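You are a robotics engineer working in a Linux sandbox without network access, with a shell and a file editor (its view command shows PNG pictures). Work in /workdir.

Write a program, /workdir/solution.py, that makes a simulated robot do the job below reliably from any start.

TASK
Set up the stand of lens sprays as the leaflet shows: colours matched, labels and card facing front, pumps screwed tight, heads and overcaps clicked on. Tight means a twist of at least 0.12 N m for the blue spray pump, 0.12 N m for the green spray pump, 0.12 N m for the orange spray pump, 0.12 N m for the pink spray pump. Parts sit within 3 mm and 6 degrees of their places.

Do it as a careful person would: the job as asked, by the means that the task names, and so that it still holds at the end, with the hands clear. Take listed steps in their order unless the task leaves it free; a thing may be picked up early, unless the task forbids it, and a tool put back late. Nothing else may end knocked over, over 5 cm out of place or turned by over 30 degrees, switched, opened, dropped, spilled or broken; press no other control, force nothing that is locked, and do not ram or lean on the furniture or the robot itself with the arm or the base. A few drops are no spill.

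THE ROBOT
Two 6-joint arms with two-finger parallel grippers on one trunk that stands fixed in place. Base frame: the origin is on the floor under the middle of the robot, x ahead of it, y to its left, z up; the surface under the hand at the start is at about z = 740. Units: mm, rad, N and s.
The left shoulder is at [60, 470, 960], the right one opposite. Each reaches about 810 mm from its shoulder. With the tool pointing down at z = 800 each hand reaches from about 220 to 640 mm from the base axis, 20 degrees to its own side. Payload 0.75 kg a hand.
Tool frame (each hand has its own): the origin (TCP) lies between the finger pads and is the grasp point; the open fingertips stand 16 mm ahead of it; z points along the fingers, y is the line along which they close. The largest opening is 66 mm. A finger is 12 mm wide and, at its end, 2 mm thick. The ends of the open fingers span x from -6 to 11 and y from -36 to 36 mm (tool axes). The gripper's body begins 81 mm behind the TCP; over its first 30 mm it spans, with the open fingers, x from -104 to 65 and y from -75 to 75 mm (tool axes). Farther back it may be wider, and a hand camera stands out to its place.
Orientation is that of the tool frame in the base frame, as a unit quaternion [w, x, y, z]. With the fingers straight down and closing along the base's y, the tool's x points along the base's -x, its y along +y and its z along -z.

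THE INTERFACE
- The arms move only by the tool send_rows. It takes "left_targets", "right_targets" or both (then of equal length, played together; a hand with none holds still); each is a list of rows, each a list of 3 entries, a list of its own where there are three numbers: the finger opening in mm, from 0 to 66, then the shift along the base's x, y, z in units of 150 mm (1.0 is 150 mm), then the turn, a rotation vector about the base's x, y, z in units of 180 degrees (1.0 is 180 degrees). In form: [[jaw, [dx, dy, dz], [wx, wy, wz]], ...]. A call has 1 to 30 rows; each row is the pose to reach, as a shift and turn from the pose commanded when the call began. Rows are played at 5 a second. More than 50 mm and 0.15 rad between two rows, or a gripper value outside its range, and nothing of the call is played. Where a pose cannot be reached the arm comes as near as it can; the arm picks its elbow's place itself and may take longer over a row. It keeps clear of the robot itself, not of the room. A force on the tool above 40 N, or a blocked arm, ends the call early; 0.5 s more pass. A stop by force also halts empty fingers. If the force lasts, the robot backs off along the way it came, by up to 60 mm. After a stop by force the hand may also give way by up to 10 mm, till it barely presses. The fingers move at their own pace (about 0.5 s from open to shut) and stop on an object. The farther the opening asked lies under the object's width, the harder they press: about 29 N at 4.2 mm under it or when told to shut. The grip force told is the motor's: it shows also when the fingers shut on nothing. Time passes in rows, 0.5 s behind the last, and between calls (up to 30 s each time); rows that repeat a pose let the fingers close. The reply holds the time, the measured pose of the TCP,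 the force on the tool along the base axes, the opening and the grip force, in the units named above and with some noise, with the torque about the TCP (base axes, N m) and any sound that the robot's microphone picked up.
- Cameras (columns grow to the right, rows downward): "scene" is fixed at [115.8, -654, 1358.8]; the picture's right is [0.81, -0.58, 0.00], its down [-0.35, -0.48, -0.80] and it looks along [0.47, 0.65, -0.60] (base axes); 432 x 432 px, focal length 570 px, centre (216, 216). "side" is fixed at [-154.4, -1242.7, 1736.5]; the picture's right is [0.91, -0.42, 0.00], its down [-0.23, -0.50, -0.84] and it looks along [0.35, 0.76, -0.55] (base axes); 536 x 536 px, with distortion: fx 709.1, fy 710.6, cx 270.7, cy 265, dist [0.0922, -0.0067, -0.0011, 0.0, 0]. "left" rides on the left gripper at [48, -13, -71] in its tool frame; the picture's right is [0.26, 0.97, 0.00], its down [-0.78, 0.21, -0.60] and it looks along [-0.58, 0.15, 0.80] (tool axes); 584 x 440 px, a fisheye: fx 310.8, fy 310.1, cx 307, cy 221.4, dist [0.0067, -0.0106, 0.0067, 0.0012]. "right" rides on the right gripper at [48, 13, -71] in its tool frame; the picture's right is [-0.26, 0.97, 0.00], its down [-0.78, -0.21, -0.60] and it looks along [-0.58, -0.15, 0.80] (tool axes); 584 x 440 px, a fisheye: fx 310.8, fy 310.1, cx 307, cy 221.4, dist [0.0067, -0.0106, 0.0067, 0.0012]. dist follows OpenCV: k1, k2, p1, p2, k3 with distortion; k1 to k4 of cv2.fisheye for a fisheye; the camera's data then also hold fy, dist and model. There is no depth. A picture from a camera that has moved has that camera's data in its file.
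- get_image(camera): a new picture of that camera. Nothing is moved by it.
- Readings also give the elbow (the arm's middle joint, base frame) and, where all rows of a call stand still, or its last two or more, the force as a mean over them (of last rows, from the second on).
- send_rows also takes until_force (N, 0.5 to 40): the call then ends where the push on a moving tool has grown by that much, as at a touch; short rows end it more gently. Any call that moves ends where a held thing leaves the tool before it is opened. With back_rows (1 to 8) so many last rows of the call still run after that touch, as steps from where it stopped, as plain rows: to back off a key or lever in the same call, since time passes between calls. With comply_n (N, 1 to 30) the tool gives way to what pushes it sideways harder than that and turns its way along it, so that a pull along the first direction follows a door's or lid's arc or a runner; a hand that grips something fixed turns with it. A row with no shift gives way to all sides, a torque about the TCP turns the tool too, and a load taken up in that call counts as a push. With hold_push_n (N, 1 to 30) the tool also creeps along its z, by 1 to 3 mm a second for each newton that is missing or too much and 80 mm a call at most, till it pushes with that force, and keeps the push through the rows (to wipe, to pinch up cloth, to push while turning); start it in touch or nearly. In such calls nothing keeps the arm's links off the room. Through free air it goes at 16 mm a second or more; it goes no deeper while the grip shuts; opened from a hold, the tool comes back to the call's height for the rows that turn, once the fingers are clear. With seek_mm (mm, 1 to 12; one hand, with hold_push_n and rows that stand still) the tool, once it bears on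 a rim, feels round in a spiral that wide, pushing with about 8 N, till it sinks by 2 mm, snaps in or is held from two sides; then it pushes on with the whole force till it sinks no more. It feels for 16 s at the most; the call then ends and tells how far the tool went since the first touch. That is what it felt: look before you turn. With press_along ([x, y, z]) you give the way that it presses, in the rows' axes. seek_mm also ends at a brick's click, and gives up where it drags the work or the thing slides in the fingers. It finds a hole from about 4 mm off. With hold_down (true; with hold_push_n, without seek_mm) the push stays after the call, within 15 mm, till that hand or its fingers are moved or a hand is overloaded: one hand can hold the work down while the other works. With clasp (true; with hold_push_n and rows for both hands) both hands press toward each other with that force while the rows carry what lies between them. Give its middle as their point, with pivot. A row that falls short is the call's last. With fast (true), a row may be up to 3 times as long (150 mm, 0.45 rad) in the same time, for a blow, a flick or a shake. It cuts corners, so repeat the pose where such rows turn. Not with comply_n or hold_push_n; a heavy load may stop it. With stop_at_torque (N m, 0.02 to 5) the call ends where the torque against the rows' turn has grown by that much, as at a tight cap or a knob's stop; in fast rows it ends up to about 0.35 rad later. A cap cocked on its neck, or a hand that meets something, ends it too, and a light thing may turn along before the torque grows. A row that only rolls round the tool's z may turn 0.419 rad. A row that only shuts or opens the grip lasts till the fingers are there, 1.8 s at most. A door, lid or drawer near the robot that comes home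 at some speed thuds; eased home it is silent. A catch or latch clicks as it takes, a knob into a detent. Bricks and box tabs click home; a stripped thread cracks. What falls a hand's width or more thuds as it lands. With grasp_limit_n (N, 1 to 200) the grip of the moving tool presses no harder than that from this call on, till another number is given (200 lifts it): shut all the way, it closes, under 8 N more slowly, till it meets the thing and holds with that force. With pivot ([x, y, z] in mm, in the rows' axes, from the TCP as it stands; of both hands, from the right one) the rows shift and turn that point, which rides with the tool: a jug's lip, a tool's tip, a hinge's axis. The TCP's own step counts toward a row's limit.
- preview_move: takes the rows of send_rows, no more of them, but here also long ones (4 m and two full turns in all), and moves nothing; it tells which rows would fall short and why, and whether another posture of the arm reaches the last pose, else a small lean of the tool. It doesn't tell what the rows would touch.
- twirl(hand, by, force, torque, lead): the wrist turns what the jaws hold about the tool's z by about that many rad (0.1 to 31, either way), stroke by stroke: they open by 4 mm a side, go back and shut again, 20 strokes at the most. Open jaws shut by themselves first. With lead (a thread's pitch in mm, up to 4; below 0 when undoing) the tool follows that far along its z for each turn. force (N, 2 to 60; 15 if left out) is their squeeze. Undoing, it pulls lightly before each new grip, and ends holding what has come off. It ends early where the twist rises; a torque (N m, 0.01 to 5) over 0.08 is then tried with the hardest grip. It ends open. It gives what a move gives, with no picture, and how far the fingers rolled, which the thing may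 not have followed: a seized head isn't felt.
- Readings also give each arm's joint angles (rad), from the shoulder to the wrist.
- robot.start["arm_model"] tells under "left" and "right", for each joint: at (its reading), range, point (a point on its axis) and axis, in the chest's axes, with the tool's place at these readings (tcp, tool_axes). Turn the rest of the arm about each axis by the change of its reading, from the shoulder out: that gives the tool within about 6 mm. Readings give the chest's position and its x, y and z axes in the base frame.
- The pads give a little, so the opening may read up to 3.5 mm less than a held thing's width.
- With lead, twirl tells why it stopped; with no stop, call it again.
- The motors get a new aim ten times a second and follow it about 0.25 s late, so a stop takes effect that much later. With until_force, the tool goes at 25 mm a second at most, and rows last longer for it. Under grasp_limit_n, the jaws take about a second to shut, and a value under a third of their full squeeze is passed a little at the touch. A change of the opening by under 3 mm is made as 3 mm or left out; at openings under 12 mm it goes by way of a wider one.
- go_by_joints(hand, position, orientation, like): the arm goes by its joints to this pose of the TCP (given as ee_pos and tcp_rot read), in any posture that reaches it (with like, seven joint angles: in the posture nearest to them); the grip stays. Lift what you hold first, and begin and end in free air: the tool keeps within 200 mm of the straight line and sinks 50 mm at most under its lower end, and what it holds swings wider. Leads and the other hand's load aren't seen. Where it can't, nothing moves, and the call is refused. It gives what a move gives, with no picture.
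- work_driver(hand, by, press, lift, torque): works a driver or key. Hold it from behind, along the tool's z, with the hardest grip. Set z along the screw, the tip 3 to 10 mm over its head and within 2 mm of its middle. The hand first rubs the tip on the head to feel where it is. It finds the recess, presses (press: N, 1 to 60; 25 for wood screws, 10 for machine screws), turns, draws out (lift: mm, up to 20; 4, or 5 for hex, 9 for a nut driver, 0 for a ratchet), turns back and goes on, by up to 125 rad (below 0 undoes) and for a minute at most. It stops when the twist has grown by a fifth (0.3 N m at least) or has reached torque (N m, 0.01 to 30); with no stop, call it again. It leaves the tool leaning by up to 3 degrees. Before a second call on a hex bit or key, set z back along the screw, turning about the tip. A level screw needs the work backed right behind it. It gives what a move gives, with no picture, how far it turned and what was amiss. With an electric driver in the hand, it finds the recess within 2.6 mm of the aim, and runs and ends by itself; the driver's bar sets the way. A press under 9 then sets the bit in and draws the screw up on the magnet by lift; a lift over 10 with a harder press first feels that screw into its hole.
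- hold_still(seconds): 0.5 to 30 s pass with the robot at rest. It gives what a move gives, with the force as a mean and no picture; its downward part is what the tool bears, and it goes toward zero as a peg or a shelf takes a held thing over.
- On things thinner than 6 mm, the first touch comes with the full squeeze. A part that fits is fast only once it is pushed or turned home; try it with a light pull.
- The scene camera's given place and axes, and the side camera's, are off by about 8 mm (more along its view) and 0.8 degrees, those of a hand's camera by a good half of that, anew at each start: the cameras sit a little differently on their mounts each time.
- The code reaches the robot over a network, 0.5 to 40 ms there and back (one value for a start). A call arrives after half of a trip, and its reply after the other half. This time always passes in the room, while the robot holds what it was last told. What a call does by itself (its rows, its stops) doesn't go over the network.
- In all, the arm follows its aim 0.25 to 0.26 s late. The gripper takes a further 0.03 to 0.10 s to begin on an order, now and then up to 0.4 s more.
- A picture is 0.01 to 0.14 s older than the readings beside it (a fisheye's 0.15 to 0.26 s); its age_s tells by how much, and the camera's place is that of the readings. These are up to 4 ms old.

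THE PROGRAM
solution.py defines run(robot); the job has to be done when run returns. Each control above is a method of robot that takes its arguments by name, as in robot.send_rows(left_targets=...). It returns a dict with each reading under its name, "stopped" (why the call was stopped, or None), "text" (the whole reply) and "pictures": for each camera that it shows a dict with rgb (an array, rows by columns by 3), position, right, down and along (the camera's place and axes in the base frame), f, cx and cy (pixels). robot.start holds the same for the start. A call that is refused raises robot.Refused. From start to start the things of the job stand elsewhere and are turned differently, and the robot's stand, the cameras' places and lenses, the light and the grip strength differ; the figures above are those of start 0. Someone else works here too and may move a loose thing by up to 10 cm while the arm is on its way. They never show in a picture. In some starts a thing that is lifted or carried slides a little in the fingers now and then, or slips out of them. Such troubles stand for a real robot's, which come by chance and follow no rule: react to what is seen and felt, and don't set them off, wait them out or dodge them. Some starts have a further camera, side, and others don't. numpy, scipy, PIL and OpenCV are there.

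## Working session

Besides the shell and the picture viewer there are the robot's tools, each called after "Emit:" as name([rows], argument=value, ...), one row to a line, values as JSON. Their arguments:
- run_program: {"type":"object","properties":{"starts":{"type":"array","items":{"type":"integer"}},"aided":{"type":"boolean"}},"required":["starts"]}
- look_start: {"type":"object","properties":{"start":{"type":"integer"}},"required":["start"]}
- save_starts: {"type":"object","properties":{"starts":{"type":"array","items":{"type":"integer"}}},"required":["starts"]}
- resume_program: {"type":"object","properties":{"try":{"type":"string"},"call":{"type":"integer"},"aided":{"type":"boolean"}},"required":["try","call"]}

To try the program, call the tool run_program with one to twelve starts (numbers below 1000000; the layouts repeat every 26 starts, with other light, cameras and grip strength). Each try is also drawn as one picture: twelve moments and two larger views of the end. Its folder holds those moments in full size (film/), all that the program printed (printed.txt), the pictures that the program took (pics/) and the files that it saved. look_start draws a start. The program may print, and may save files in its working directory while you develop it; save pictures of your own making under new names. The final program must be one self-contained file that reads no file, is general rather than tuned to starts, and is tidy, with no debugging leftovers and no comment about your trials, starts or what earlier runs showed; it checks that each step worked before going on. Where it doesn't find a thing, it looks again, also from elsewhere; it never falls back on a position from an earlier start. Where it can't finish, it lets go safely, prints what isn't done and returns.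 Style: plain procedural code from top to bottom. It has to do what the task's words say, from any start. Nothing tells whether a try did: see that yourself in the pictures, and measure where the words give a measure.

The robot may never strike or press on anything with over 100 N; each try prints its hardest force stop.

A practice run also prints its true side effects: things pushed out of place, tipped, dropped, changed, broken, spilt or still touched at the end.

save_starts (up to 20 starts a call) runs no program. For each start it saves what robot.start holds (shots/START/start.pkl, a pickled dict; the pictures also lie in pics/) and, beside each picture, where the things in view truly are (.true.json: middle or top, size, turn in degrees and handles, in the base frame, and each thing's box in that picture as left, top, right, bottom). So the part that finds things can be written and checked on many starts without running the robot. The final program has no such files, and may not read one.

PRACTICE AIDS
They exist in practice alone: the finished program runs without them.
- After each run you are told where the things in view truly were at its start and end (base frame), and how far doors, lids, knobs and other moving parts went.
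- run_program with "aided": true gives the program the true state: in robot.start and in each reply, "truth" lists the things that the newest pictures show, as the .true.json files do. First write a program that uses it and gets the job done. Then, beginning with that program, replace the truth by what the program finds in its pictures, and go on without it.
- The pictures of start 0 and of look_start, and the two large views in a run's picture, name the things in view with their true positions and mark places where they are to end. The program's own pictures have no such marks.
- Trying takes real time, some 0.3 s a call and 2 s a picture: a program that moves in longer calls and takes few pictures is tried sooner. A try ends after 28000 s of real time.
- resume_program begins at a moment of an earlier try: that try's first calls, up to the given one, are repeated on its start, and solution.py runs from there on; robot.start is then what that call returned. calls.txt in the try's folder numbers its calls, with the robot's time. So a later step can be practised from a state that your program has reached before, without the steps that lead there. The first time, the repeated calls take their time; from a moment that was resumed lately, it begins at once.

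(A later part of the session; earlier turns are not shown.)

```bash
cd /workdir && cat src/a_arm.py src/b_move.py
```

```text
"""Sets up the stand of lens sprays: bottles, pumps, heads, overcaps and header card."""
import cv2
import numpy as np
from scipy import sparse
from scipy.sparse.csgraph import connected_components
from scipy.spatial import ConvexHull
from scipy.spatial.transform import Rotation

# ---------------------------------------------------------------- frames and arm geometry
# A pose is a 4 x 4 matrix in the base frame; lengths are in mm, angles in rad.

HANDS = ("left", "right")
SIDE = {"left": -1.0, "right": 1.0}
OTHER = {"left": "right", "right": "left"}
UPPER_ARM, FOREARM, TOOL_LENGTH, ELBOW_BEND = 305.85, 300.0, 199.7, 0.196
TOOL_AXES = np.array([[0.0, 0, 1], [0, 1, 0], [-1, 0, 0]])
JOINT_LOW = np.array([-1.2, -1.0, 0.44, -2.0, 0.25, -2.95])
JOINT_HIGH = np.array([2.6, 1.2, 2.75, 2.0, 2.1, 2.95])
UP = np.array([0.0, 0, 1])
DEG = np.pi / 180

STATE = {}


class Failed(Exception):
    """A step could not be done."""


def turn(axis, angle):
    """Rotation matrices about the x (0), y (1) or z (2) axis."""
    angle = np.asarray(angle, float)
    i, j = (axis + 1) % 3, (axis + 2) % 3
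    rot = np.zeros(angle.shape + (3, 3))
    rot[..., axis, axis] = 1
    rot[..., i, i] = rot[..., j, j] = np.cos(angle)
    rot[..., j, i] = np.sin(angle)
    rot[..., i, j] = -np.sin(angle)
    return rot


def pose(place=(0, 0, 0), rot=np.eye(3)):
    place = np.asarray(place, float)
    frame = np.zeros(np.broadcast_shapes(place.shape[:-1], rot.shape[:-2]) + (4, 4))
    frame[..., :3, :3], frame[..., :3, 3], frame[..., 3, 3] = rot, place, 1
    return frame


def inverse(frame):
    return np.linalg.inv(frame)


def moved(frame, shift):
    return pose(frame[..., :3, 3] + shift, frame[..., :3, :3])


def apply(frame, points):
    return np.asarray(points, float) @ frame[..., :3, :3].swapaxes(-1, -2) + (
        frame[..., None, :3, 3] if np.ndim(points) > 1 else frame[..., :3, 3])


def rotvec(rot):
    return Rotation.from_matrix(rot).as_rotvec()


def spin(vector):
    return Rotation.from_rotvec(vector).as_matrix()


def norm(vectors):
    return np.linalg.norm(vectors, axis=-1)


def unit(vectors):
    return vectors / (norm(vectors)[..., None] + 1e-12)


def wrap(angle):
    return (angle + np.pi) % (2 * np.pi) - np.pi


def aimed(heading, pitch, roll=0.0):
    """Tool axes with the fingers pointing along a heading and pitched down."""
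    return turn(2, heading) @ turn(1, pitch) @ turn(0, roll) @ TOOL_AXES


def shoulder(hand):
    return np.array([60.0, -470 * SIDE[hand], 960])


def linkage(hand, q):
    """Tool pose, joint places and joint axes for one or many sets of six joint angles."""
    side, q = SIDE[hand], np.moveaxis(np.asarray(q, float), -1, 0)
    waist = turn(2, side * q[0])
    base = shoulder(hand) + 0 * waist[..., 2]
    elbow = base + (waist @ turn(1, q[1] + ELBOW_BEND))[..., 2] * UPPER_ARM
    fore = waist @ turn(1, q[1] + q[2] - np.pi / 2)
    wrist = elbow + fore[..., 0] * FOREARM
    bent = fore @ turn(0, side * q[3]) @ turn(1, q[4])
    tool = pose(wrist + bent[..., 0] * TOOL_LENGTH, bent @ turn(0, side * q[5]) @ TOOL_AXES)
    places = np.stack([base, base, elbow, wrist, wrist, wrist], -2)
    axes = np.stack([side * waist[..., 2], waist[..., 1], waist[..., 1],
                     side * fore[..., 0], bent[..., 1], side * bent[..., 0]], -2)
    return tool, places, axes


def forward(hand, q):
    return linkage(hand, q)[0]


def jacobian(hand, q, point):
    """Shift of a point on the tool and turn of the tool for each joint's turn."""
    _, places, axes = linkage(hand, q)
    return np.vstack([np.cross(axes, point - places).T, axes.T])


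def solve_joints(hand, tool):
    """Joint angles for one or many tool poses; a pose out of reach gives a straight elbow."""
    side, rot = SIDE[hand], tool[..., :3, :3]
    wrist = tool[..., :3, 3] - rot[..., 2] * TOOL_LENGTH - shoulder(hand)
    cosine = (norm(wrist) ** 2 - UPPER_ARM ** 2 - FOREARM ** 2) / (2 * UPPER_ARM * FOREARM)
    bend = np.arccos(np.clip(cosine, -1, 1))
    waist = np.arctan2(wrist[..., 1], wrist[..., 0])
    lean = np.arctan2(norm(wrist[..., :2]), wrist[..., 2]) - np.arctan2(
        FOREARM * np.sin(bend), UPPER_ARM + FOREARM * np.cos(bend))
    rest = (turn(2, waist) @ turn(1, lean + bend - np.pi / 2)).swapaxes(-1, -2) @ rot @ TOOL_AXES.T
    return np.stack([side * waist, lean - ELBOW_BEND, bend + ELBOW_BEND,
                     side * np.arctan2(rest[..., 1, 0], -rest[..., 2, 0]),
                     np.arccos(np.clip(rest[..., 0, 0], -1, 1)),
                     side * np.arctan2(rest[..., 0, 1], rest[..., 0, 2])], -1)


def joint_room(hand, tool):
    """How far the joint nearest to its limit is from it (below 0: out of reach)."""
    q = solve_joints(hand, tool) - STATE["offset"][hand]
    return np.minimum(q - JOINT_LOW, JOINT_HIGH - q).min(-1)


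# ---------------------------------------------------------------- moving the soft arms
# Joint angles here are true ones: the reading plus the calibrated offset. The motors' aim
# lies beyond them by the sag under gravity, the friction and a bias that is learnt on the way.

FRICTION = np.array([0.001, 0.012, 0.005, 0.002, 0.002, 0.002])
STIFFNESS = np.array([400.0, 250, 220, 150, 100, 20]) * 1000


def call(name, **arguments):
    try:
        reply = getattr(STATE["robot"], name)(**arguments)
    except STATE["robot"].Refused as refusal:
        raise Failed(f"{name} was refused: {refusal}")
    if "left_ee_pos" in reply:
        STATE["reading"] = reply
    return reply


def read_arm(hand, reading):
    """Joint angles and tool pose as the motors report them."""
    q = np.array(reading[hand + "_joint angles"], float)[[0, 1, 3, 4, 5, 6]]
    return q, pose(reading[hand + "_ee_pos"], forward(hand, q)[:3, :3])


def joints(hand):
    return read_arm(hand, STATE["reading"])[0] + STATE["offset"][hand]


def tool_pose(hand, reading=None):
    q, tool = read_arm(hand, reading or STATE["reading"])
    return moved(forward(hand, q + STATE["offset"][hand]), tool[:3, 3] - forward(hand, q)[:3, 3])


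def opening(hand):
    return STATE["reading"][hand + "_grip_width"]


def sag(hand, q):
    tool, _, axes = linkage(hand, q)
    lever = axes @ np.cross(tool[:3, 2], -UP)
    fore = np.cos(q[1] + q[2] - np.pi / 2)
    return np.array([0, 16 * (np.sin(q[1] + ELBOW_BEND) + 0.6 * fore + 0.15 * lever[1]),
                     7 * (fore + 0.25 * lever[2]), 10 * lever[3], 6 * lever[4], 0]) / 1000


def play(hand, aims, jaw=None, pace=30.0, rest=0, **options):
    """Takes the motors' aim through joint angles, at so many mm a row."""
    if jaw is not None:
        STATE["jaw"][hand] = float(np.clip(jaw, 0, 66))
    path = [STATE["aim"][hand]]
    for aim in aims:
        line = np.linspace(path[-1], aim, 9)
        tools = forward(hand, line)
        turns = norm(rotvec(tools[1:, :3, :3] @ tools[:-1, :3, :3].swapaxes(1, 2)))
        rows = max(8 * norm(np.diff(tools[:, :3, 3], axis=0)).max() / pace, 8 * turns.max() / 0.12,
                   np.abs(aim - path[-1]).max() / 0.15, 1)
        path += list(np.linspace(path[-1], aim, int(np.ceil(rows)) + 1)[1:])
    path, text = path[1:] + [path[-1]] * rest, ""
    for part in np.array_split(np.array(path), (len(path) + 23) // 24):
        begin, tools = forward(hand, STATE["aim"][hand]), forward(hand, part)
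        shifts = (tools[:, :3, 3] - begin[:3, 3]) / 150
        turns = rotvec(tools[:, :3, :3] @ begin[:3, :3].T) / np.pi
        rows = [[STATE["jaw"][hand], s.tolist(), t.tolist()] for s, t in zip(shifts, turns)]
        reply = call("send_rows", **{hand + "_targets": rows}, **options)
        text += reply["text"]
        if reply["stopped"] or "out of reach" in reply["text"]:
            resume(hand)
            raise Failed(f"the {hand} arm was stopped: {reply['stopped'] or 'out of reach'}")
        STATE["aim"][hand] = part[-1]
    return text


def resume(hand):
    """Gives the motors a known aim, at the place where the arm is."""
    q = joints(hand)
    aim = q - STATE["offset"][hand] - sag(hand, q)
    aim[2] = max(aim[2], 0.3)
    tool = forward(hand, aim)
    call("go_by_joints", hand=hand, position=tool[:3, 3].tolist(),
         orientation=np.roll(Rotation.from_matrix(tool[:3, :3]).as_quat(), 1).tolist(),
         like=np.insert(aim, 2, 0).tolist())
    STATE["aim"][hand], STATE["drag"][hand], STATE["bias"][hand] = aim, np.zeros(6), np.zeros(6)


def drive(hand, path, force=None, point=None, **options):
    """Goes through true joint angles; with a force, the arm leans on a point with it."""
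    aims, last, drag = [], joints(hand), STATE["drag"][hand]
    for q in path:
        drag = np.where(np.abs(q - last) > 0.0012, np.sign(q - last), drag)
        aim = q - STATE["offset"][hand] - sag(hand, q) + FRICTION * drag + STATE["bias"][hand]
        if force is not None:
            aim = aim + jacobian(hand, q, point)[:3].T @ force / STIFFNESS
        aims.append(aim)
        last = q
    STATE["drag"][hand] = drag
    return play(hand, aims, **options)


def learn_bias(hand):
    """After a move in free air: what the aim holds beyond sag and friction."""
    q = joints(hand)
    bias = STATE["aim"][hand] - q + STATE["offset"][hand] + sag(hand, q) - FRICTION * STATE["drag"][hand]
    STATE["bias"][hand] = np.clip(bias, -0.035, 0.035)


def line_to(hand, goal, step=12.0):
    """Joint angles along the straight way to a tool pose."""
    begin = tool_pose(hand)
    shift, twist = goal[:3, 3] - begin[:3, 3], rotvec(goal[:3, :3] @ begin[:3, :3].T)
    share = np.linspace(0, 1, int(max(norm(shift) / step, norm(twist) / 0.1)) + 2)[1:, None]
    tools = pose(begin[:3, 3] + share * shift, spin(share * twist) @ begin[:3, :3])
    if joint_room(hand, tools).min() < -0.1:
        raise Failed(f"the {hand} arm cannot reach along its way")
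    return solve_joints(hand, tools)


def slide(hand, goal, step=12.0, **options):
    text = drive(hand, line_to(hand, goal, step), **options)
    learn_bias(hand)
    return text


def fine_step(hand, goal, spot, slack):
    """Joint angles that bring a spot of the tool to its goal, sparing the sticky big joints."""
    q, tool = joints(hand), tool_pose(hand)
    point = apply(tool, spot)
    weight = np.r_[3, 3, 1 / slack, np.full(3, 70.0)]
    error = np.r_[apply(goal, spot) - point, rotvec(goal[:3, :3] @ tool[:3, :3].T)] * weight
    slopes = jacobian(hand, q, point) * weight[:, None]
    best = (np.inf, None)
    for choice in range(8):
        used = np.array([choice & 1, choice & 2, choice & 4, 1, 1, 1], bool)
        change, part = np.zeros(6), slopes[:, used]
        change[used] = np.linalg.solve(part.T @ part + 150 * np.eye(used.sum()), part.T @ error)
        back = change[:3] * STATE["drag"][hand][:3] < 0
        cost = ((slopes @ change - error) ** 2).sum() + 150 * change @ change + (
            used[:3] @ (2.0, 0.5, 1.0) + back @ (0.5, 6.0, 2.0))
        best = min(best, (cost, change), key=lambda pair: pair[0])
    return q + best[1]


def settle(hand, goal, spot=(0, 0, 0), within=0.5, slack=1.0, tries=10):
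    """Corrects in small steps till a spot of the tool is at its goal; returns what is left."""
    for attempt in range(tries + 1):
        tool = tool_pose(hand)
        miss = apply(goal, spot) - apply(tool, spot)
        if attempt == tries or (norm(miss[:2]) < within and abs(miss[2]) < slack
                                and norm(rotvec(goal[:3, :3] @ tool[:3, :3].T)) < 1.5 * DEG):
            return miss
        drive(hand, [fine_step(hand, goal, spot, slack)], pace=4.0)
        learn_bias(hand)


def set_jaw(hand, jaw, **options):
    return play(hand, [], jaw=jaw, rest=3, **options)


def take_over(robot):
    STATE.update(robot=robot, reading=robot.start, things={})
    for name, size in (("offset", 6), ("mount", 6), ("aim", 6), ("drag", 6), ("bias", 6)):
        STATE[name] = {hand: np.zeros(size) for hand in HANDS}
    STATE["jaw"] = {hand: 66.0 for hand in HANDS}
    for hand in HANDS:
        resume(hand)
```

```bash
cd /workdir && cat src/c_cam.py src/d_shape.py
```

```text
# ---------------------------------------------------------------- cameras

def make_view(hand, picture, reading):
    """A hand camera's picture together with the arm's readings at that moment."""
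    q, tool = read_arm(hand, reading)
    left, _, right = np.linalg.svd(np.array([picture["right"], picture["down"], picture["along"]]).T)
    view = {"hand": hand, "rgb": np.asarray(picture["rgb"], np.uint8), "q": q,
            "slip": tool[:3, 3] - forward(hand, q)[:3, 3],
            "mount": inverse(tool) @ pose(picture["position"], left @ right),
            "focal": np.array([picture["f"], picture["fy"]]),
            "middle": np.array([picture["cx"], picture["cy"]]), "dist": np.asarray(picture["dist"]),
            "hands": {h: (tool_pose(h, reading), reading[h + "_grip_width"]) for h in HANDS}}
    place_view(view, STATE["offset"][hand], STATE["mount"][hand])
    return view


def camera_pose(view, offset, mount):
    tool = moved(forward(view["hand"], view["q"] + offset), view["slip"])
    return tool, tool @ pose(view["mount"][:3, 3] + mount[:3], spin(mount[3:]) @ view["mount"][:3, :3])


def place_view(view, offset, mount):
    tool, view["eye"] = camera_pose(view, offset, mount)
    view["hands"][view["hand"]] = (tool, view["hands"][view["hand"]][1])


def look(hand):
    picture = call("get_image", camera=hand)["pictures"][hand]
    return make_view(hand, picture, STATE["reading"])


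def bent_angle(view, angle):
    k = view["dist"]
    return 1 + angle ** 2 * (k[0] + angle ** 2 * (k[1] + angle ** 2 * (k[2] + angle ** 2 * k[3])))


def project(view, points):
    """Pixels of points of the base frame."""
    local = (points - view["eye"][:3, 3]) @ view["eye"][:3, :3]
    angle = np.minimum(np.arctan2(norm(local[..., :2]), local[..., 2]), 1.5)
    return view["middle"] + view["focal"] * unit(local[..., :2]) * (angle * bent_angle(view, angle))[..., None]


def local_rays(view, pixels):
    flat = (np.asarray(pixels, float) - view["middle"]) / view["focal"]
    angle = norm(flat)
    for _ in range(5):
        angle = norm(flat) / bent_angle(view, angle)
    return np.concatenate([unit(flat) * np.sin(angle)[..., None], np.cos(angle)[..., None]], -1)


def rays(view, pixels):
    return local_rays(view, pixels) @ view["eye"][:3, :3].T


def on_level(view, pixels, height):
    """Where the rays through pixels meet a level plane."""
    ray, eye = rays(view, pixels), view["eye"][:3, 3]
    return eye + ray * ((height - eye[2]) / np.minimum(ray[..., 2], -1e-3))[..., None]


def in_picture(view, pixels, margin=2):
    rows, columns = view["rgb"].shape[:2]
    return ((pixels >= margin) & (pixels <= (columns - 1 - margin, rows - 1 - margin))).all(-1) & (
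        norm((pixels - view["middle"]) / view["focal"]) < 1.05)


def sample(image, pixels):
    """Interpolated values of an image at pixels."""
    flat = np.asarray(pixels, np.float32).reshape(-1, 2)
    padded = np.resize(flat, (len(flat) // 1000 + 1, 1000, 2))
    values = cv2.remap(image, padded, None, cv2.INTER_LINEAR)
    return values.reshape((-1,) + image.shape[2:])[:len(flat)].reshape(np.shape(pixels)[:-1] + image.shape[2:])


# ---------------------------------------------------------------- self-calibration
# The readings are off by an angle at each joint, and each camera sits a little askew.
# Both are found by bundle adjustment over picture features seen from many postures.

def feature_tracks(views):
    """For features seen in three pictures or more: picture number, feature number and ray."""
    sift = cv2.SIFT_create(nfeatures=1200, contrastThreshold=0.015)
    pixels, marks = [], []
    for view in views:
        points, described = sift.detectAndCompute(cv2.cvtColor(view["rgb"], cv2.COLOR_RGB2GRAY), None)
        pixels.append(np.array([point.pt for point in points]) - 0.25)
        marks.append(np.sqrt(described / described.sum(1, keepdims=True)))
    first = np.cumsum([0] + [len(p) for p in pixels])
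    world = [rays(view, p) for view, p in zip(views, pixels)]
    links = []
    for i in range(len(views)):
        for j in range(i):
            gap = np.sqrt(np.maximum(2 - 2 * marks[i] @ marks[j].T, 0))
            b, two = gap.argmin(1), np.partition(gap, 1, axis=1)
            a = np.nonzero((two[:, 0] < 0.72 * two[:, 1]) & (gap.argmin(0)[b] == np.arange(len(b))))[0]
            b = b[a]
            base = unit(views[i]["eye"][:3, 3] - views[j]["eye"][:3, 3])
            across = np.abs((unit(np.cross(base, world[i][a])) * world[j][b]).sum(1))
            keep = (across < 0.1) & (norm(pixels[i][a] - pixels[j][b]) > 4)
            if keep.sum() >= 10:
                links.append(np.c_[a + first[i], b + first[j]][keep])
    if not links:
        raise Failed("the pictures have too little in common to calibrate the arms")
    links = np.vstack(links)
    graph = sparse.coo_matrix((np.ones(len(links)), links.T), shape=(first[-1],) * 2)
    track = connected_components(graph, directed=False)[1]
    shot = np.repeat(np.arange(len(views)), np.diff(first))
    counts = np.zeros((track.max() + 1, len(views)), int)
    np.add.at(counts, (track, shot), 1)
    keep = ((counts.sum(1) >= 3) & (counts.max(1) == 1))[track]
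    seen = np.vstack([local_rays(view, p) for view, p in zip(views, pixels)])
    return shot[keep], np.unique(track[keep], return_inverse=True)[1], seen[keep]


def calibrate(views):
    """Finds joint offsets and camera mounts; returns the features' places in the base frame."""
    shot, track, seen = feature_tracks(views)
    count, total = len(views), track.max() + 1
    spread = np.r_[np.tile([.015, .008, .008, .04, .025, .03, .25, .25, .25, .002, .002, .003], 2),
                   np.tile([.25, .25, .25, .0008, .0008, .0008], count)]
    unknown = np.zeros(len(spread))

    def eye(number, values):
        own = values[12 * HANDS.index(views[number]["hand"]):][:12]
        frame = camera_pose(views[number], own[:6], STATE["mount"][views[number]["hand"]] + own[6:])[1]
        wobble = values[24 + 6 * number:][:6]
        return pose(frame[:3, 3] + wobble[:3], spin(wobble[3:]) @ frame[:3, :3])

    for step in range(22):
        eyes = np.array([eye(i, unknown) for i in range(count)])
        chain = np.zeros((6 * count, len(unknown)))
        chain[:, 24:] = np.eye(6 * count)
        for i in range(count):
            for k in 12 * HANDS.index(views[i]["hand"]) + np.arange(12):
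                nudged = eye(i, unknown + 1e-5 * (np.arange(len(unknown)) == k))
                chain[6 * i:6 * i + 6, k] = np.r_[nudged[:3, 3] - eyes[i, :3, 3],
                                                  rotvec(nudged[:3, :3] @ eyes[i, :3, :3].T)] / 1e-5
        origin, ray = eyes[shot, :3, 3], np.einsum("nij,nj->ni", eyes[shot, :3, :3], seen)
        across = np.eye(3) - ray[:, :, None] * ray[:, None]
        scale, weight = max(0.05 * 0.75 ** step, 0.0015), np.ones(len(shot))
        for _ in range(4):
            hold, pull = np.zeros((total, 3, 3)) + 1e-12 * np.eye(3), np.zeros((total, 3))
            np.add.at(hold, track, across * weight[:, None, None])
            np.add.at(pull, track, np.einsum("nij,nj->ni", across, origin) * weight[:, None])
            points = np.linalg.solve(hold, pull[..., None])[..., 0]
            far, miss = norm(points[track] - origin), unit(points[track] - origin) - ray
            trust = (far > 80) / (1 + (norm(miss) / scale) ** 2) ** 2
            weight = trust / (far + 1) ** 2 + 1e-12
        root = np.sqrt(trust)[:, None, None] / max(scale, 0.002)
        by_point = across / (far[:, None, None] + 1) * root
        by_eye = np.concatenate([-by_point, -np.cross(ray[:, None], np.eye(3)) * root], 2)
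        lines = np.arange(len(shot) + 1)
        of_eye = sparse.bsr_matrix((by_eye, shot, lines), shape=(3 * len(shot), 6 * count)).tocsr()
        of_point = sparse.bsr_matrix((by_point, track, lines), shape=(3 * len(shot), 3 * total)).tocsr()
        blocks = np.zeros((total, 3, 3)) + 1e-6 * np.eye(3)
        np.add.at(blocks, track, by_point.swapaxes(1, 2) @ by_point)
        loose = sparse.bsr_matrix((np.linalg.inv(blocks), np.arange(total), np.arange(total + 1))).tocsr()
        mixed, error = of_eye.T @ of_point, (miss * root[:, 0]).ravel()
        normal = chain.T @ (of_eye.T @ of_eye - mixed @ loose @ mixed.T).toarray() @ chain
        slope = chain.T @ (of_eye.T @ error - mixed @ (loose @ (of_point.T @ error)))
        unknown -= np.linalg.solve(normal + np.diag(spread ** -2.0), slope + unknown / spread ** 2)
    good = norm(miss) < 0.004
    for number, hand in enumerate(HANDS):
        if good[np.array([view["hand"] == hand for view in views])[shot]].sum() < 200:
            raise Failed(f"the {hand} arm could not be calibrated")
    eyes = [eye(number, unknown) for number in range(count)]
    for number, hand in enumerate(HANDS):
        STATE["offset"][hand] = unknown[12 * number:][:6]
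        STATE["mount"][hand] = STATE["mount"][hand] + unknown[12 * number + 6:][:6]
    for view, frame in zip(views, eyes):
        place_view(view, STATE["offset"][view["hand"]], STATE["mount"][view["hand"]])
        view["eye"] = frame
    return points[np.bincount(track, good) >= 3]


# ---------------------------------------------------------------- shapes
# A thing is a dict with its kind, its colour and its pose: in the base frame, or in the tool
# frame of the hand that holds it. Its own z points up and its front faces its own -x.

COLOURS = ("blue", "green", "orange", "pink")


def solid(corners, paint=None):
    """A convex solid: corners, face planes, and points on its edges with both faces' normals."""
    corners = np.asarray(corners, float)
    hull, edges = ConvexHull(corners), []
    normals = hull.equations[:, :3]
    for face, neighbours in enumerate(hull.neighbors):
        for k, other in enumerate(neighbours):
            if other > face and normals[face] @ normals[other] < 0.9999:
                a, b = corners[np.delete(hull.simplices[face], k)]
                count = int(np.ceil(norm(b - a) ** 0.75 / 1.6))
                edges += [[a + (b - a) * (i + 0.5) / count, unit(b - a), normals[face], normals[other]]
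                          for i in range(count)]
    middle = (corners.min(0) + corners.max(0)) / 2
    return {"corners": corners, "planes": np.unique(hull.equations.round(4), axis=0), "paint": paint,
            "edges": np.array(edges), "middle": middle, "radius": norm(corners - middle).max()}


def block(half_x, half_y, low, high, corner=0.0, paint=None, at=(0, 0)):
    """An upright prism with rounded corners: one radius, or one for each corner."""
    angles = (np.arange(24) + 0.5) * 15 * DEG
    ring, corner = np.c_[np.cos(angles), np.sin(angles)], np.repeat(np.broadcast_to(corner, 4), 6)[:, None]
    ring = np.sign(ring) * ((half_x, half_y) - corner) + ring * corner * 1.004 + at
    return solid([[x, y, z] for x, y in np.unique(ring, axis=0) for z in (low, high)], paint)


def rod(radius, low, high, paint=None):
    return block(radius, radius, low, high, radius, paint)


def finger(side, stations):
    return solid([[x, PAD[1] + side * y, z] for z, x0, x1, y0, y1 in stations for x in (x0, x1) for y in (y0, y1)])


PAD = np.array([2.7, 0.7, 0])
FINGER = np.array([[16, -2.1, 7.6, 0, 2.65], [-20, -14.9, 15.1, 3.55, 17.4], [-36, -22, 18.5, 5, 24],
                   [-47, -27, 26, 6, 28], [-80, -24, 22, 7, 28]])
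SHAPES = {
    "bottle": [block(16.7, 16.7, 0, 62, 3.8, "own"), rod(8.2, 62, 74, "own")],
    "pump": [rod(12.5, 0, 13.5, "own"), rod(8.9, 13.5, 19, "own"), rod(2, 19, 30), rod(1.5, -50, 0)],
    "head": [block(6.7, 6.7, 0, 14, (3, 3, 6.7, 6.7), "own")],
    "cap": [rod(10.95, 0, 26.8, "own")],
    "card": [block(1.5, 110, 0, 170)] + [block(0.1, 24.3, 28, 118, 0, colour, (-1.6, 53.65 * (1.5 - k)))
                                         for k, colour in enumerate(COLOURS)],
    "stand": [block(44.8, 134.9, 0, 30, 6, "dark")],
    "fixtures": [block(15, 120, 0, 18, at=(118, 160)), block(20, 120, 0, 56, at=(117, -168)),
                 block(30, 400, -10, 290, at=(185, -335)), block(170, 150, -10, 60, at=(-25, -480)),
                 block(20, 900, -10, 600, at=(305, 0))],
    "mat": [block(171, 295, -9, 0, at=(-24, 0)), block(600, 900, -30, -9)],
}
FINGERS = {side: [finger(side, FINGER[:3]), finger(side, FINGER[2:])] for side in (-1, 1)}


def place_of(thing, view=None):
    """A thing's pose in the base frame, now or when a picture was taken."""
    if not thing.get("hand"):
        return thing["pose"]
    return (view["hands"][thing["hand"]][0] if view else tool_pose(thing["hand"])) @ thing["pose"]


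def paint_of(thing, part):
    return thing["colour"] if part["paint"] == "own" else part["paint"]


def crossing(part, frame, eye, points, grow):
    """Where lines from an eye (0) through points (1) enter a solid; infinite if they miss it."""
    back = inverse(frame)
    start, way = apply(back, eye), (points - eye) @ back[:3, :3].T
    if norm(np.cross(part["middle"] - start, unit(way))).min() > part["radius"] + grow:
        return np.full(len(points), np.inf)
    gap, speed = part["planes"] @ np.append(start, 1) - grow, way @ part["planes"][:, :3].T + 1e-9
    enter = np.where(speed < 0, -gap / speed, 0).max(1)
    return np.where(enter < np.where(speed > 0, -gap / speed, np.inf).min(1), enter, np.inf)


def in_sight(view, points, thing=None, part=None):
    """Which points are neither hidden nor, on a part's outline, in front of its own colour."""
    eye, paint = view["eye"][:3, 3], part and paint_of(thing, part)
    clear = np.ones(len(points), bool)
    if not len(points):
        return clear
    for tool, jaw in view["hands"].values():
        for side, pieces in FINGERS.items():
            for piece in pieces:
                clear &= crossing(piece, tool @ pose((0, side * jaw / 2, 0)), eye, points, 1.2) > (
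                    1e6 if paint == "dark" else 1.0)
    for other in STATE["things"].values():
        frame = place_of(other, view)
        for piece in SHAPES[other["kind"]] if other["kind"] != "mat" else ():
            alike = paint and paint_of(other, piece) == paint
            if piece is not part if other is thing and alike else other is not thing:
                clear &= crossing(piece, frame, eye, points, 0.7) > (1e6 if alike else 0.995)
    return clear
```

```bash
cd /workdir && cat src/e_see.py src/f_plan.py
```

```text
# ---------------------------------------------------------------- measuring things in pictures

HUES = {"blue": (222, 32, 0.35), "green": (125, 48, 0.3), "orange": (22, 13, 0.68), "pink": (335, 30, 0.33)}


def ramp(values, middle, width):
    return np.clip((values - middle) / width + 0.5, 0, 1)


def likeness(rgb, paint):
    """How much colours look like a paint, from 0 to 1."""
    hsv = cv2.cvtColor(np.float32(rgb).reshape(-1, 1, 3) / 255, cv2.COLOR_RGB2HSV).reshape(np.shape(rgb))
    hue, strength, light = np.moveaxis(hsv, -1, 0)
    if paint == "dark":
        return ramp(-light, -0.45, 0.2) * ramp(rgb[..., 2] + 14.0 - 0.85 * rgb[..., 0], 0, 14)
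    middle, spread, least = HUES[paint]
    return ramp(spread - np.abs(wrap((hue - middle) * DEG)) / DEG, 0, 8) * ramp(strength, least, 0.14) * ramp(light, 0.1, 0.06)


def outline(view, thing, part, frame):
    """A part's outline as far as it shows: points in the thing's frame, pixels, outward directions."""
    points, along, first, second = np.moveaxis(part["edges"], 1, 0)
    to_eye = apply(inverse(frame), view["eye"][:3, 3]) - points
    rim = (first * to_eye).sum(1) * (second * to_eye).sum(1) < 0
    points, along, outward = points[rim], along[rim], (first + second)[rim]
    across = unit(np.cross(along, to_eye[rim]))
    across *= np.sign((across * outward).sum(1))[:, None]
    pixels, ahead, outside = (project(view, apply(frame, p)) for p in (points, points + along, points + across))
    normals = unit((ahead - pixels)[:, ::-1] * (1, -1))
    normals *= np.sign((normals * (outside - pixels)).sum(1))[:, None]
    keep = in_picture(view, pixels, 6)
    keep[keep] = in_sight(view, apply(frame, points[keep]), thing, part)
    return points[keep], pixels[keep], normals[keep]


def find_edges(view, pixels, normals, paint, reach):
    """How far along the normals the paint ends, in pixels; not a number where it doesn't."""
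    steps = np.arange(-reach - 3, reach + 3.5)
    like = likeness(sample(view["rgb"], pixels[:, None] + steps[:, None] * normals[:, None]), paint)
    drop = np.lib.stride_tricks.sliding_window_view(like, 7, axis=1) @ np.array([1, 1, 1, 0, -1, -1, -1]) / 3
    best = (drop * (1 - 0.3 * np.abs(steps[3:-3]) / reach)).argmax(1)
    shift, found = steps[3:-3][best], drop[np.arange(len(best)), best] > 0.5
    for _ in range(2):
        line = np.float32(sample(view["rgb"], pixels[:, None] + (
            shift[:, None] + np.arange(-3.5, 3.6, 0.5))[..., None] * normals[:, None]))
        inner, outer = line[:, :3].mean(1), line[:, -3:].mean(1)
        contrast = inner - outer
        share = ((line[:, 3:-3] - outer[:, None]) * contrast[:, None]).sum(2) / (norm(contrast)[:, None] ** 2 + 1)
        shift = shift + (np.clip(share, 0, 1).mean(1) - 0.5) * 4.5
    return np.where(found, shift, np.nan)


def fit(thing, views, spread, reach=8.0):
    """Moves a thing's pose till its outline lies on the pictures' edges.

    spread: how far the pose may be off along and about each axis; reach: how far to look, in mm.
    Returns the share of the outline that was found, and how many points that is.
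    """
    begin, parts = thing["pose"], [part for part in SHAPES[thing["kind"]] if part["paint"]]
    middle = parts[0]["middle"]
    sizes = np.array([view["focal"][0] / norm(apply(place_of(thing, view), middle) - view["eye"][:3, 3]) for view in views])
    spread = np.r_[np.maximum(spread, 1e-6), 0.3, np.repeat(0.3 + 0.4 * sizes, 2)]
    unknown = np.zeros(len(spread))
    for shrink in (1, 0.7, 0.45, 0.25, 0.12, 0.06):
        slopes, misses, widths, shown = [np.zeros((0, len(spread)))], [[]], [[]], 0
        for number, view in enumerate(views):
            frame = place_of(thing, view)
            carrier = (frame @ inverse(thing["pose"]))[:3, :3]
            width = int(np.clip(max(reach * shrink, 1.5) * sizes[number], 3, 45))
            for part in parts:
                points, pixels, normals = outline(view, thing, part, frame)
                if len(points) < 4:
                    continue
                shift = find_edges(view, pixels, normals, paint_of(thing, part), width)
                world = apply(frame, points)
                by_shift = np.stack([((project(view, world + 0.1 * axis) - pixels) * normals).sum(1) * 10
                                     for axis in carrier.T], 1)
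                slope = np.zeros((len(points), len(spread)))
                slope[:, :7] = np.c_[by_shift, np.cross((points - middle) @ thing["pose"][:3, :3].T, by_shift),
                                     np.ones(len(points))]
                slope[:, 7 + 2 * number:][:, :2] = normals
                found, shown = np.isfinite(shift), shown + len(points)
                slopes.append(slope[found])
                misses.append(shift[found] + slope[found, :6] @ unknown[:6])
                widths.append(np.full(found.sum(), max(1.0, reach * shrink * sizes[number] / 3)))
        slopes, misses, widths = np.vstack(slopes), np.concatenate(misses), np.concatenate(widths)
        for _ in range(4):
            weight = 0.5 / (1 + ((misses - slopes @ unknown) / widths) ** 2) ** 2
            normal = (slopes.T * weight) @ slopes + np.diag(spread ** -2.0)
            unknown = np.linalg.solve(normal, (slopes.T * weight) @ misses)
        rot = spin(unknown[3:6]) @ begin[:3, :3]
        thing["pose"] = pose(apply(begin, middle) + unknown[:3] - rot @ middle, rot)
    hits = (np.abs(misses - slopes @ unknown) < 1.3).sum()
    thing["doubt"] = np.sqrt(np.diag(np.linalg.inv(normal))[:6])
    STATE["dbg"] = (unknown, np.median(np.abs(misses - slopes @ unknown)) if len(misses) else 0)
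    return hits / max(shown, 12), hits

def find_mount(hand, views):
    """Finds how a camera sits on its hand from the edges of the open fingers."""
    view = dict(views[0], rgb=np.percentile([v["rgb"] for v in views], 75, axis=0).astype(np.uint8))
    (tip, back, front, _, thick), (root, far_back, far_front, far_inner, far_outer) = FINGER[:2]
    lines = [((back, 0, tip), (far_back, far_inner, root), 14), ((front, thick, tip), (far_front, far_outer, root), 14),
             ((back, 0, tip), (front, 0, tip), 5)]
    points = np.vstack([np.linspace(a, b, count + 2)[1:-1] for a, b, count in lines])
    along = np.vstack([np.tile(unit(np.subtract(b, a)), (count, 1)) for a, b, count in lines])
    points = points + (0, view["hands"][hand][1] / 2, 0)
    points, along = np.vstack([points, points * (1, -1, 1)]) + (0, PAD[1], 0), np.vstack([along, along * (1, -1, 1)])

    def seen(mount, where):
        view["eye"] = pose(view["mount"][:3, 3] + mount[:3], spin(mount[3:6]) @ view["mount"][:3, :3])
        return project(view, where)

    mount, spread = np.zeros(7), np.array([4, 4, 6, 0.008, 0.008, 0.008, 0.2])
    for reach in (40, 25, 12, 6, 3):
        pixels = seen(mount, points)
        normals = unit((seen(mount, points + along) - pixels)[:, ::-1] * (1, -1))
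        inside = np.repeat(pixels.reshape(2, -1, 2).mean(1), len(points) // 2, 0)
        normals *= np.sign(((pixels - inside) * normals).sum(1))[:, None]
        shift = find_edges(view, pixels, normals, "dark", reach)
        found = np.isfinite(shift)
        slopes = np.stack([((seen(mount + step, points) - pixels) * normals).sum(1) * 1e4
                           for step in np.eye(7) * 1e-4], 1)[found] + np.eye(7)[6]
        misses = shift[found] + slopes[:, :6] @ mount[:6]
        for _ in range(5):
            weight = 6 / (1 + ((misses - slopes @ mount) / (reach / 3)) ** 2)
            mount = np.linalg.solve((slopes.T * weight) @ slopes + np.diag(spread ** -2.0), (slopes.T * weight) @ misses)
    if (np.abs(misses - slopes @ mount) < 1).sum() < 45:
        raise Failed(f"the fingers are not found in the {hand} camera's pictures")
    STATE["mount"][hand] = mount[:6]
# ---------------------------------------------------------------- keeping clear

def hand_balls(hand, jaw):
    """Points with radii that fill a hand, in its tool frame."""
    balls = []
    for side in (-1, 1):
        for z in (16, 10, 3, -5, -13, -20, -28, -36):
            x0, x1, y0, y1 = (np.interp(-z, -FINGER[:, 0], FINGER[:, k]) for k in range(1, 5))
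            balls += [[x, side * (jaw / 2 + y), z, 0] for x in (x0, (x0 + x1) / 2, x1) for y in (y0, y1)]
        balls += [[x, side * (jaw / 2 + 17), z, 12] for x in (-15, 14) for z in (-48, -66)]
    balls += [[x, y, -95, 16] for x in (-14, 10) for y in np.linspace(-61, 61, 7)]
    balls += [[-4, 0, -125, 35], [-4, 0, -165, 36], [0, 0, -205, 42], [-78, 0, -120, 31], [-45, 0, -122, 16],
              [53, 13 * SIDE[hand], -77, 14], [36, 13 * SIDE[hand], -86, 9]]
    balls = np.array(balls, float)
    return balls + np.outer(0.03 * np.maximum(-balls[:, 2], 0), (0, 0, 0, 1)) + (0, PAD[1], 0, 0)


def arm_balls(hand, q):
    """Places along the forearm, for one or many sets of joint angles."""
    places = linkage(hand, q)[1]
    return places[..., 3:4, :] + np.linspace(0.18, 1, 6)[:, None] * (places[..., 2:3, :] - places[..., 3:4, :])


def outer_points(thing):
    """Points that cover a thing, in its own frame."""
    points = np.vstack([part["edges"][:, 0] for part in SHAPES[thing["kind"]]])
    return points[np.unique((points / 7).round(), axis=0, return_index=True)[1]]


def load_of(hand):
    return next((thing for thing in STATE["things"].values() if thing.get("hand") == hand), None)


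def gaps(points, radii, skip=(), far=40.0):
    """The distance of balls from the nearest thing, up to a limit."""
    gap = np.full(points.shape[:-1], far)
    flat, radii = points.reshape(-1, 3), np.broadcast_to(radii, gap.shape).ravel()
    for thing in STATE["things"].values():
        if any(thing is other for other in skip):
            continue
        frame, parts = place_of(thing), SHAPES[thing["kind"]]
        for part in parts[:1] if thing["kind"] == "card" else parts:
            corners = apply(frame, part["corners"])
            near = np.nonzero(np.abs(flat[:, 2] - corners[:, 2].mean()) < np.ptp(corners[:, 2]) / 2 + far + radii)[0]
            near = near[(np.abs(flat[near] - corners.mean(0)).T < np.ptp(corners, axis=0)[:, None] / 2 + far + radii[near]).all(0)]
            planes = part["planes"] @ inverse(frame)
            depth = (flat[near] @ planes[:, :3].T + planes[:, 3]).max(1) - radii[near]
            gap.ravel()[near] = np.minimum(gap.ravel()[near], depth)
    return gap


def clearance(hand, tools, jaw=None, skip=(), loaded=True, alone=False):
    """How far the arm and its load stay from everything else, for many tool poses."""
    balls, load = hand_balls(hand, opening(hand) if jaw is None else jaw), load_of(hand)
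    if load and loaded:
        balls = np.vstack([balls, np.pad(apply(load["pose"], outer_points(load)), ((0, 0), (0, 1)))])
    points = np.concatenate([apply(tools, balls[:, :3]), arm_balls(hand, solve_joints(hand, tools))], 1)
    radii = np.r_[balls[:, 3], np.full(6, 42.0)]
    gap = gaps(points, radii, tuple(skip) + (load,))
    gap = np.minimum(gap, np.maximum(points[..., 0] - 185, points[..., 2] - 870) - radii).min(1)
    if not alone:
        other = OTHER[hand]
        coarse = np.array([[0, 0, -10, 25 + opening(other) / 4], [0, 0, -50, 35 + opening(other) / 4], [0, -45, -92, 42],
                           [0, 45, -92, 42], [45, 0, -80, 28], [-75, 0, -120, 38], [0, 0, -150, 45], [0, 0, -205, 45]])
        centres = np.vstack([apply(tool_pose(other), coarse[:, :3]), arm_balls(other, joints(other))])
        for centre, radius in zip(centres, np.r_[coarse[:, 3], np.full(6, 45.0)]):
            gap = np.minimum(gap, (norm(points - centre) - radii).min(1) - radius - 10)
    return gap


def route(hand, goal):
    """Joint angles of a clear way to a tool pose, or None."""
    begin, end = joints(hand), solve_joints(hand, goal)

    def lifted(q, height, back):
        tool = forward(hand, q)
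        tool = moved(tool, height * UP + back * unit((shoulder(hand) - tool[:3, 3]) * (1, 1, 0)))
        return [] if height + back == 0 or joint_room(hand, tool) < 0 else [solve_joints(hand, tool)]

    lifts = ((0, 0), (45, 0), (100, 10), (170, 50), (70, 120))
    ways = [lifted(begin, *first) + lifted(end, *last) + [end] for first in lifts for last in lifts]
    chance = np.random.default_rng(0)
    for _ in range(40):
        via = (begin + end) / 2 + chance.normal((0, -0.35, 0.2, 0, 0, 0), (0.3, 0.25, 0.3, 0.1, 0.4, 0.3))
        if joint_room(hand, forward(hand, via)) > 0:
            ways.append(lifted(begin, 45, 0) + [via] + lifted(end, 45, 0) + [end])
    levers = np.array([600, 600, 450, 150, 200, 100])
    for way in sorted(ways, key=lambda way: norm(np.diff([begin] + way, axis=0) * levers).sum()):
        path = np.vstack([[begin]] + [np.linspace(a, b, int(norm((b - a) * levers) / 14) + 2)[1:]
                                      for a, b in zip([begin] + way, way)])
        tools = forward(hand, path)
        gap = clearance(hand, tools)
        gone = np.r_[0, np.cumsum(norm(np.diff(path, axis=0) * levers))]
        if (gap >= np.minimum(np.minimum(gap[0] + 0.1 * gone, gap[-1] + 0.1 * (gone[-1] - gone)), 22) - 2).all():
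            return way
    return None


def travel(hand, goal, jaw=None, pace=34.0):
    way = route(hand, goal)
    if way is None:
        raise Failed(f"the {hand} arm finds no clear way")
    for q in way[:-1]:
        drive(hand, [q], pace=pace)
    drive(hand, way[-1:], jaw=jaw, pace=pace, rest=1)
    learn_bias(hand)


def park(hand):
    goal = pose((300, -430 * SIDE[hand], 1010), aimed(0, 75 * DEG))
    if norm(tool_pose(hand)[:3, 3] - goal[:3, 3]) > 30:
        travel(hand, goal)


def watch(hand, point, thing=None, earlier=(), distance=60.0, toward=None):
    """Takes a close picture of a point, from another direction than the earlier ones."""
    headings, pitches, aways = (grid.ravel() for grid in np.meshgrid(
        np.arange(-180, 180, 12) * DEG, np.arange(30, 116, 12) * DEG, (distance, distance + 45, distance + 110)))
    rots = aimed(headings, pitches)
    tools = pose(point - (rots @ np.c_[0.3 * aways + 5, 0 * aways, aways][..., None])[..., 0], rots)
    eyes = apply(tools, np.array([48.0, 13 * SIDE[hand], -71]))
    cost = norm((solve_joints(hand, tools) - joints(hand)) * (2, 2, 2, 0.6, 0.6, 0.4)) + (aways - distance) / 40
    for view in earlier:
        cost += 5 * np.maximum(unit(eyes - point) @ unit(view["eye"][:3, 3] - point) - 0.55, 0) ** 2 / 0.2
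    if toward is not None:
        cost += 8 * (1 - unit(eyes - point) @ unit(np.asarray(toward, float)))
    order = np.argsort(cost)
    order = order[joint_room(hand, tools[order]) > 0.06]
    for k in order[clearance(hand, tools[order]) > 16][:60]:
        seen_from = {"eye": pose(eyes[k]), "hands": {h: (tools[k] if h == hand else tool_pose(h), opening(h)) for h in HANDS}}
        if in_sight(seen_from, point + np.vstack([np.eye(3), -np.eye(3)[:2]]) * 5, thing).all() and route(hand, tools[k]):
            travel(hand, tools[k])
            return look(hand)
    return None
```

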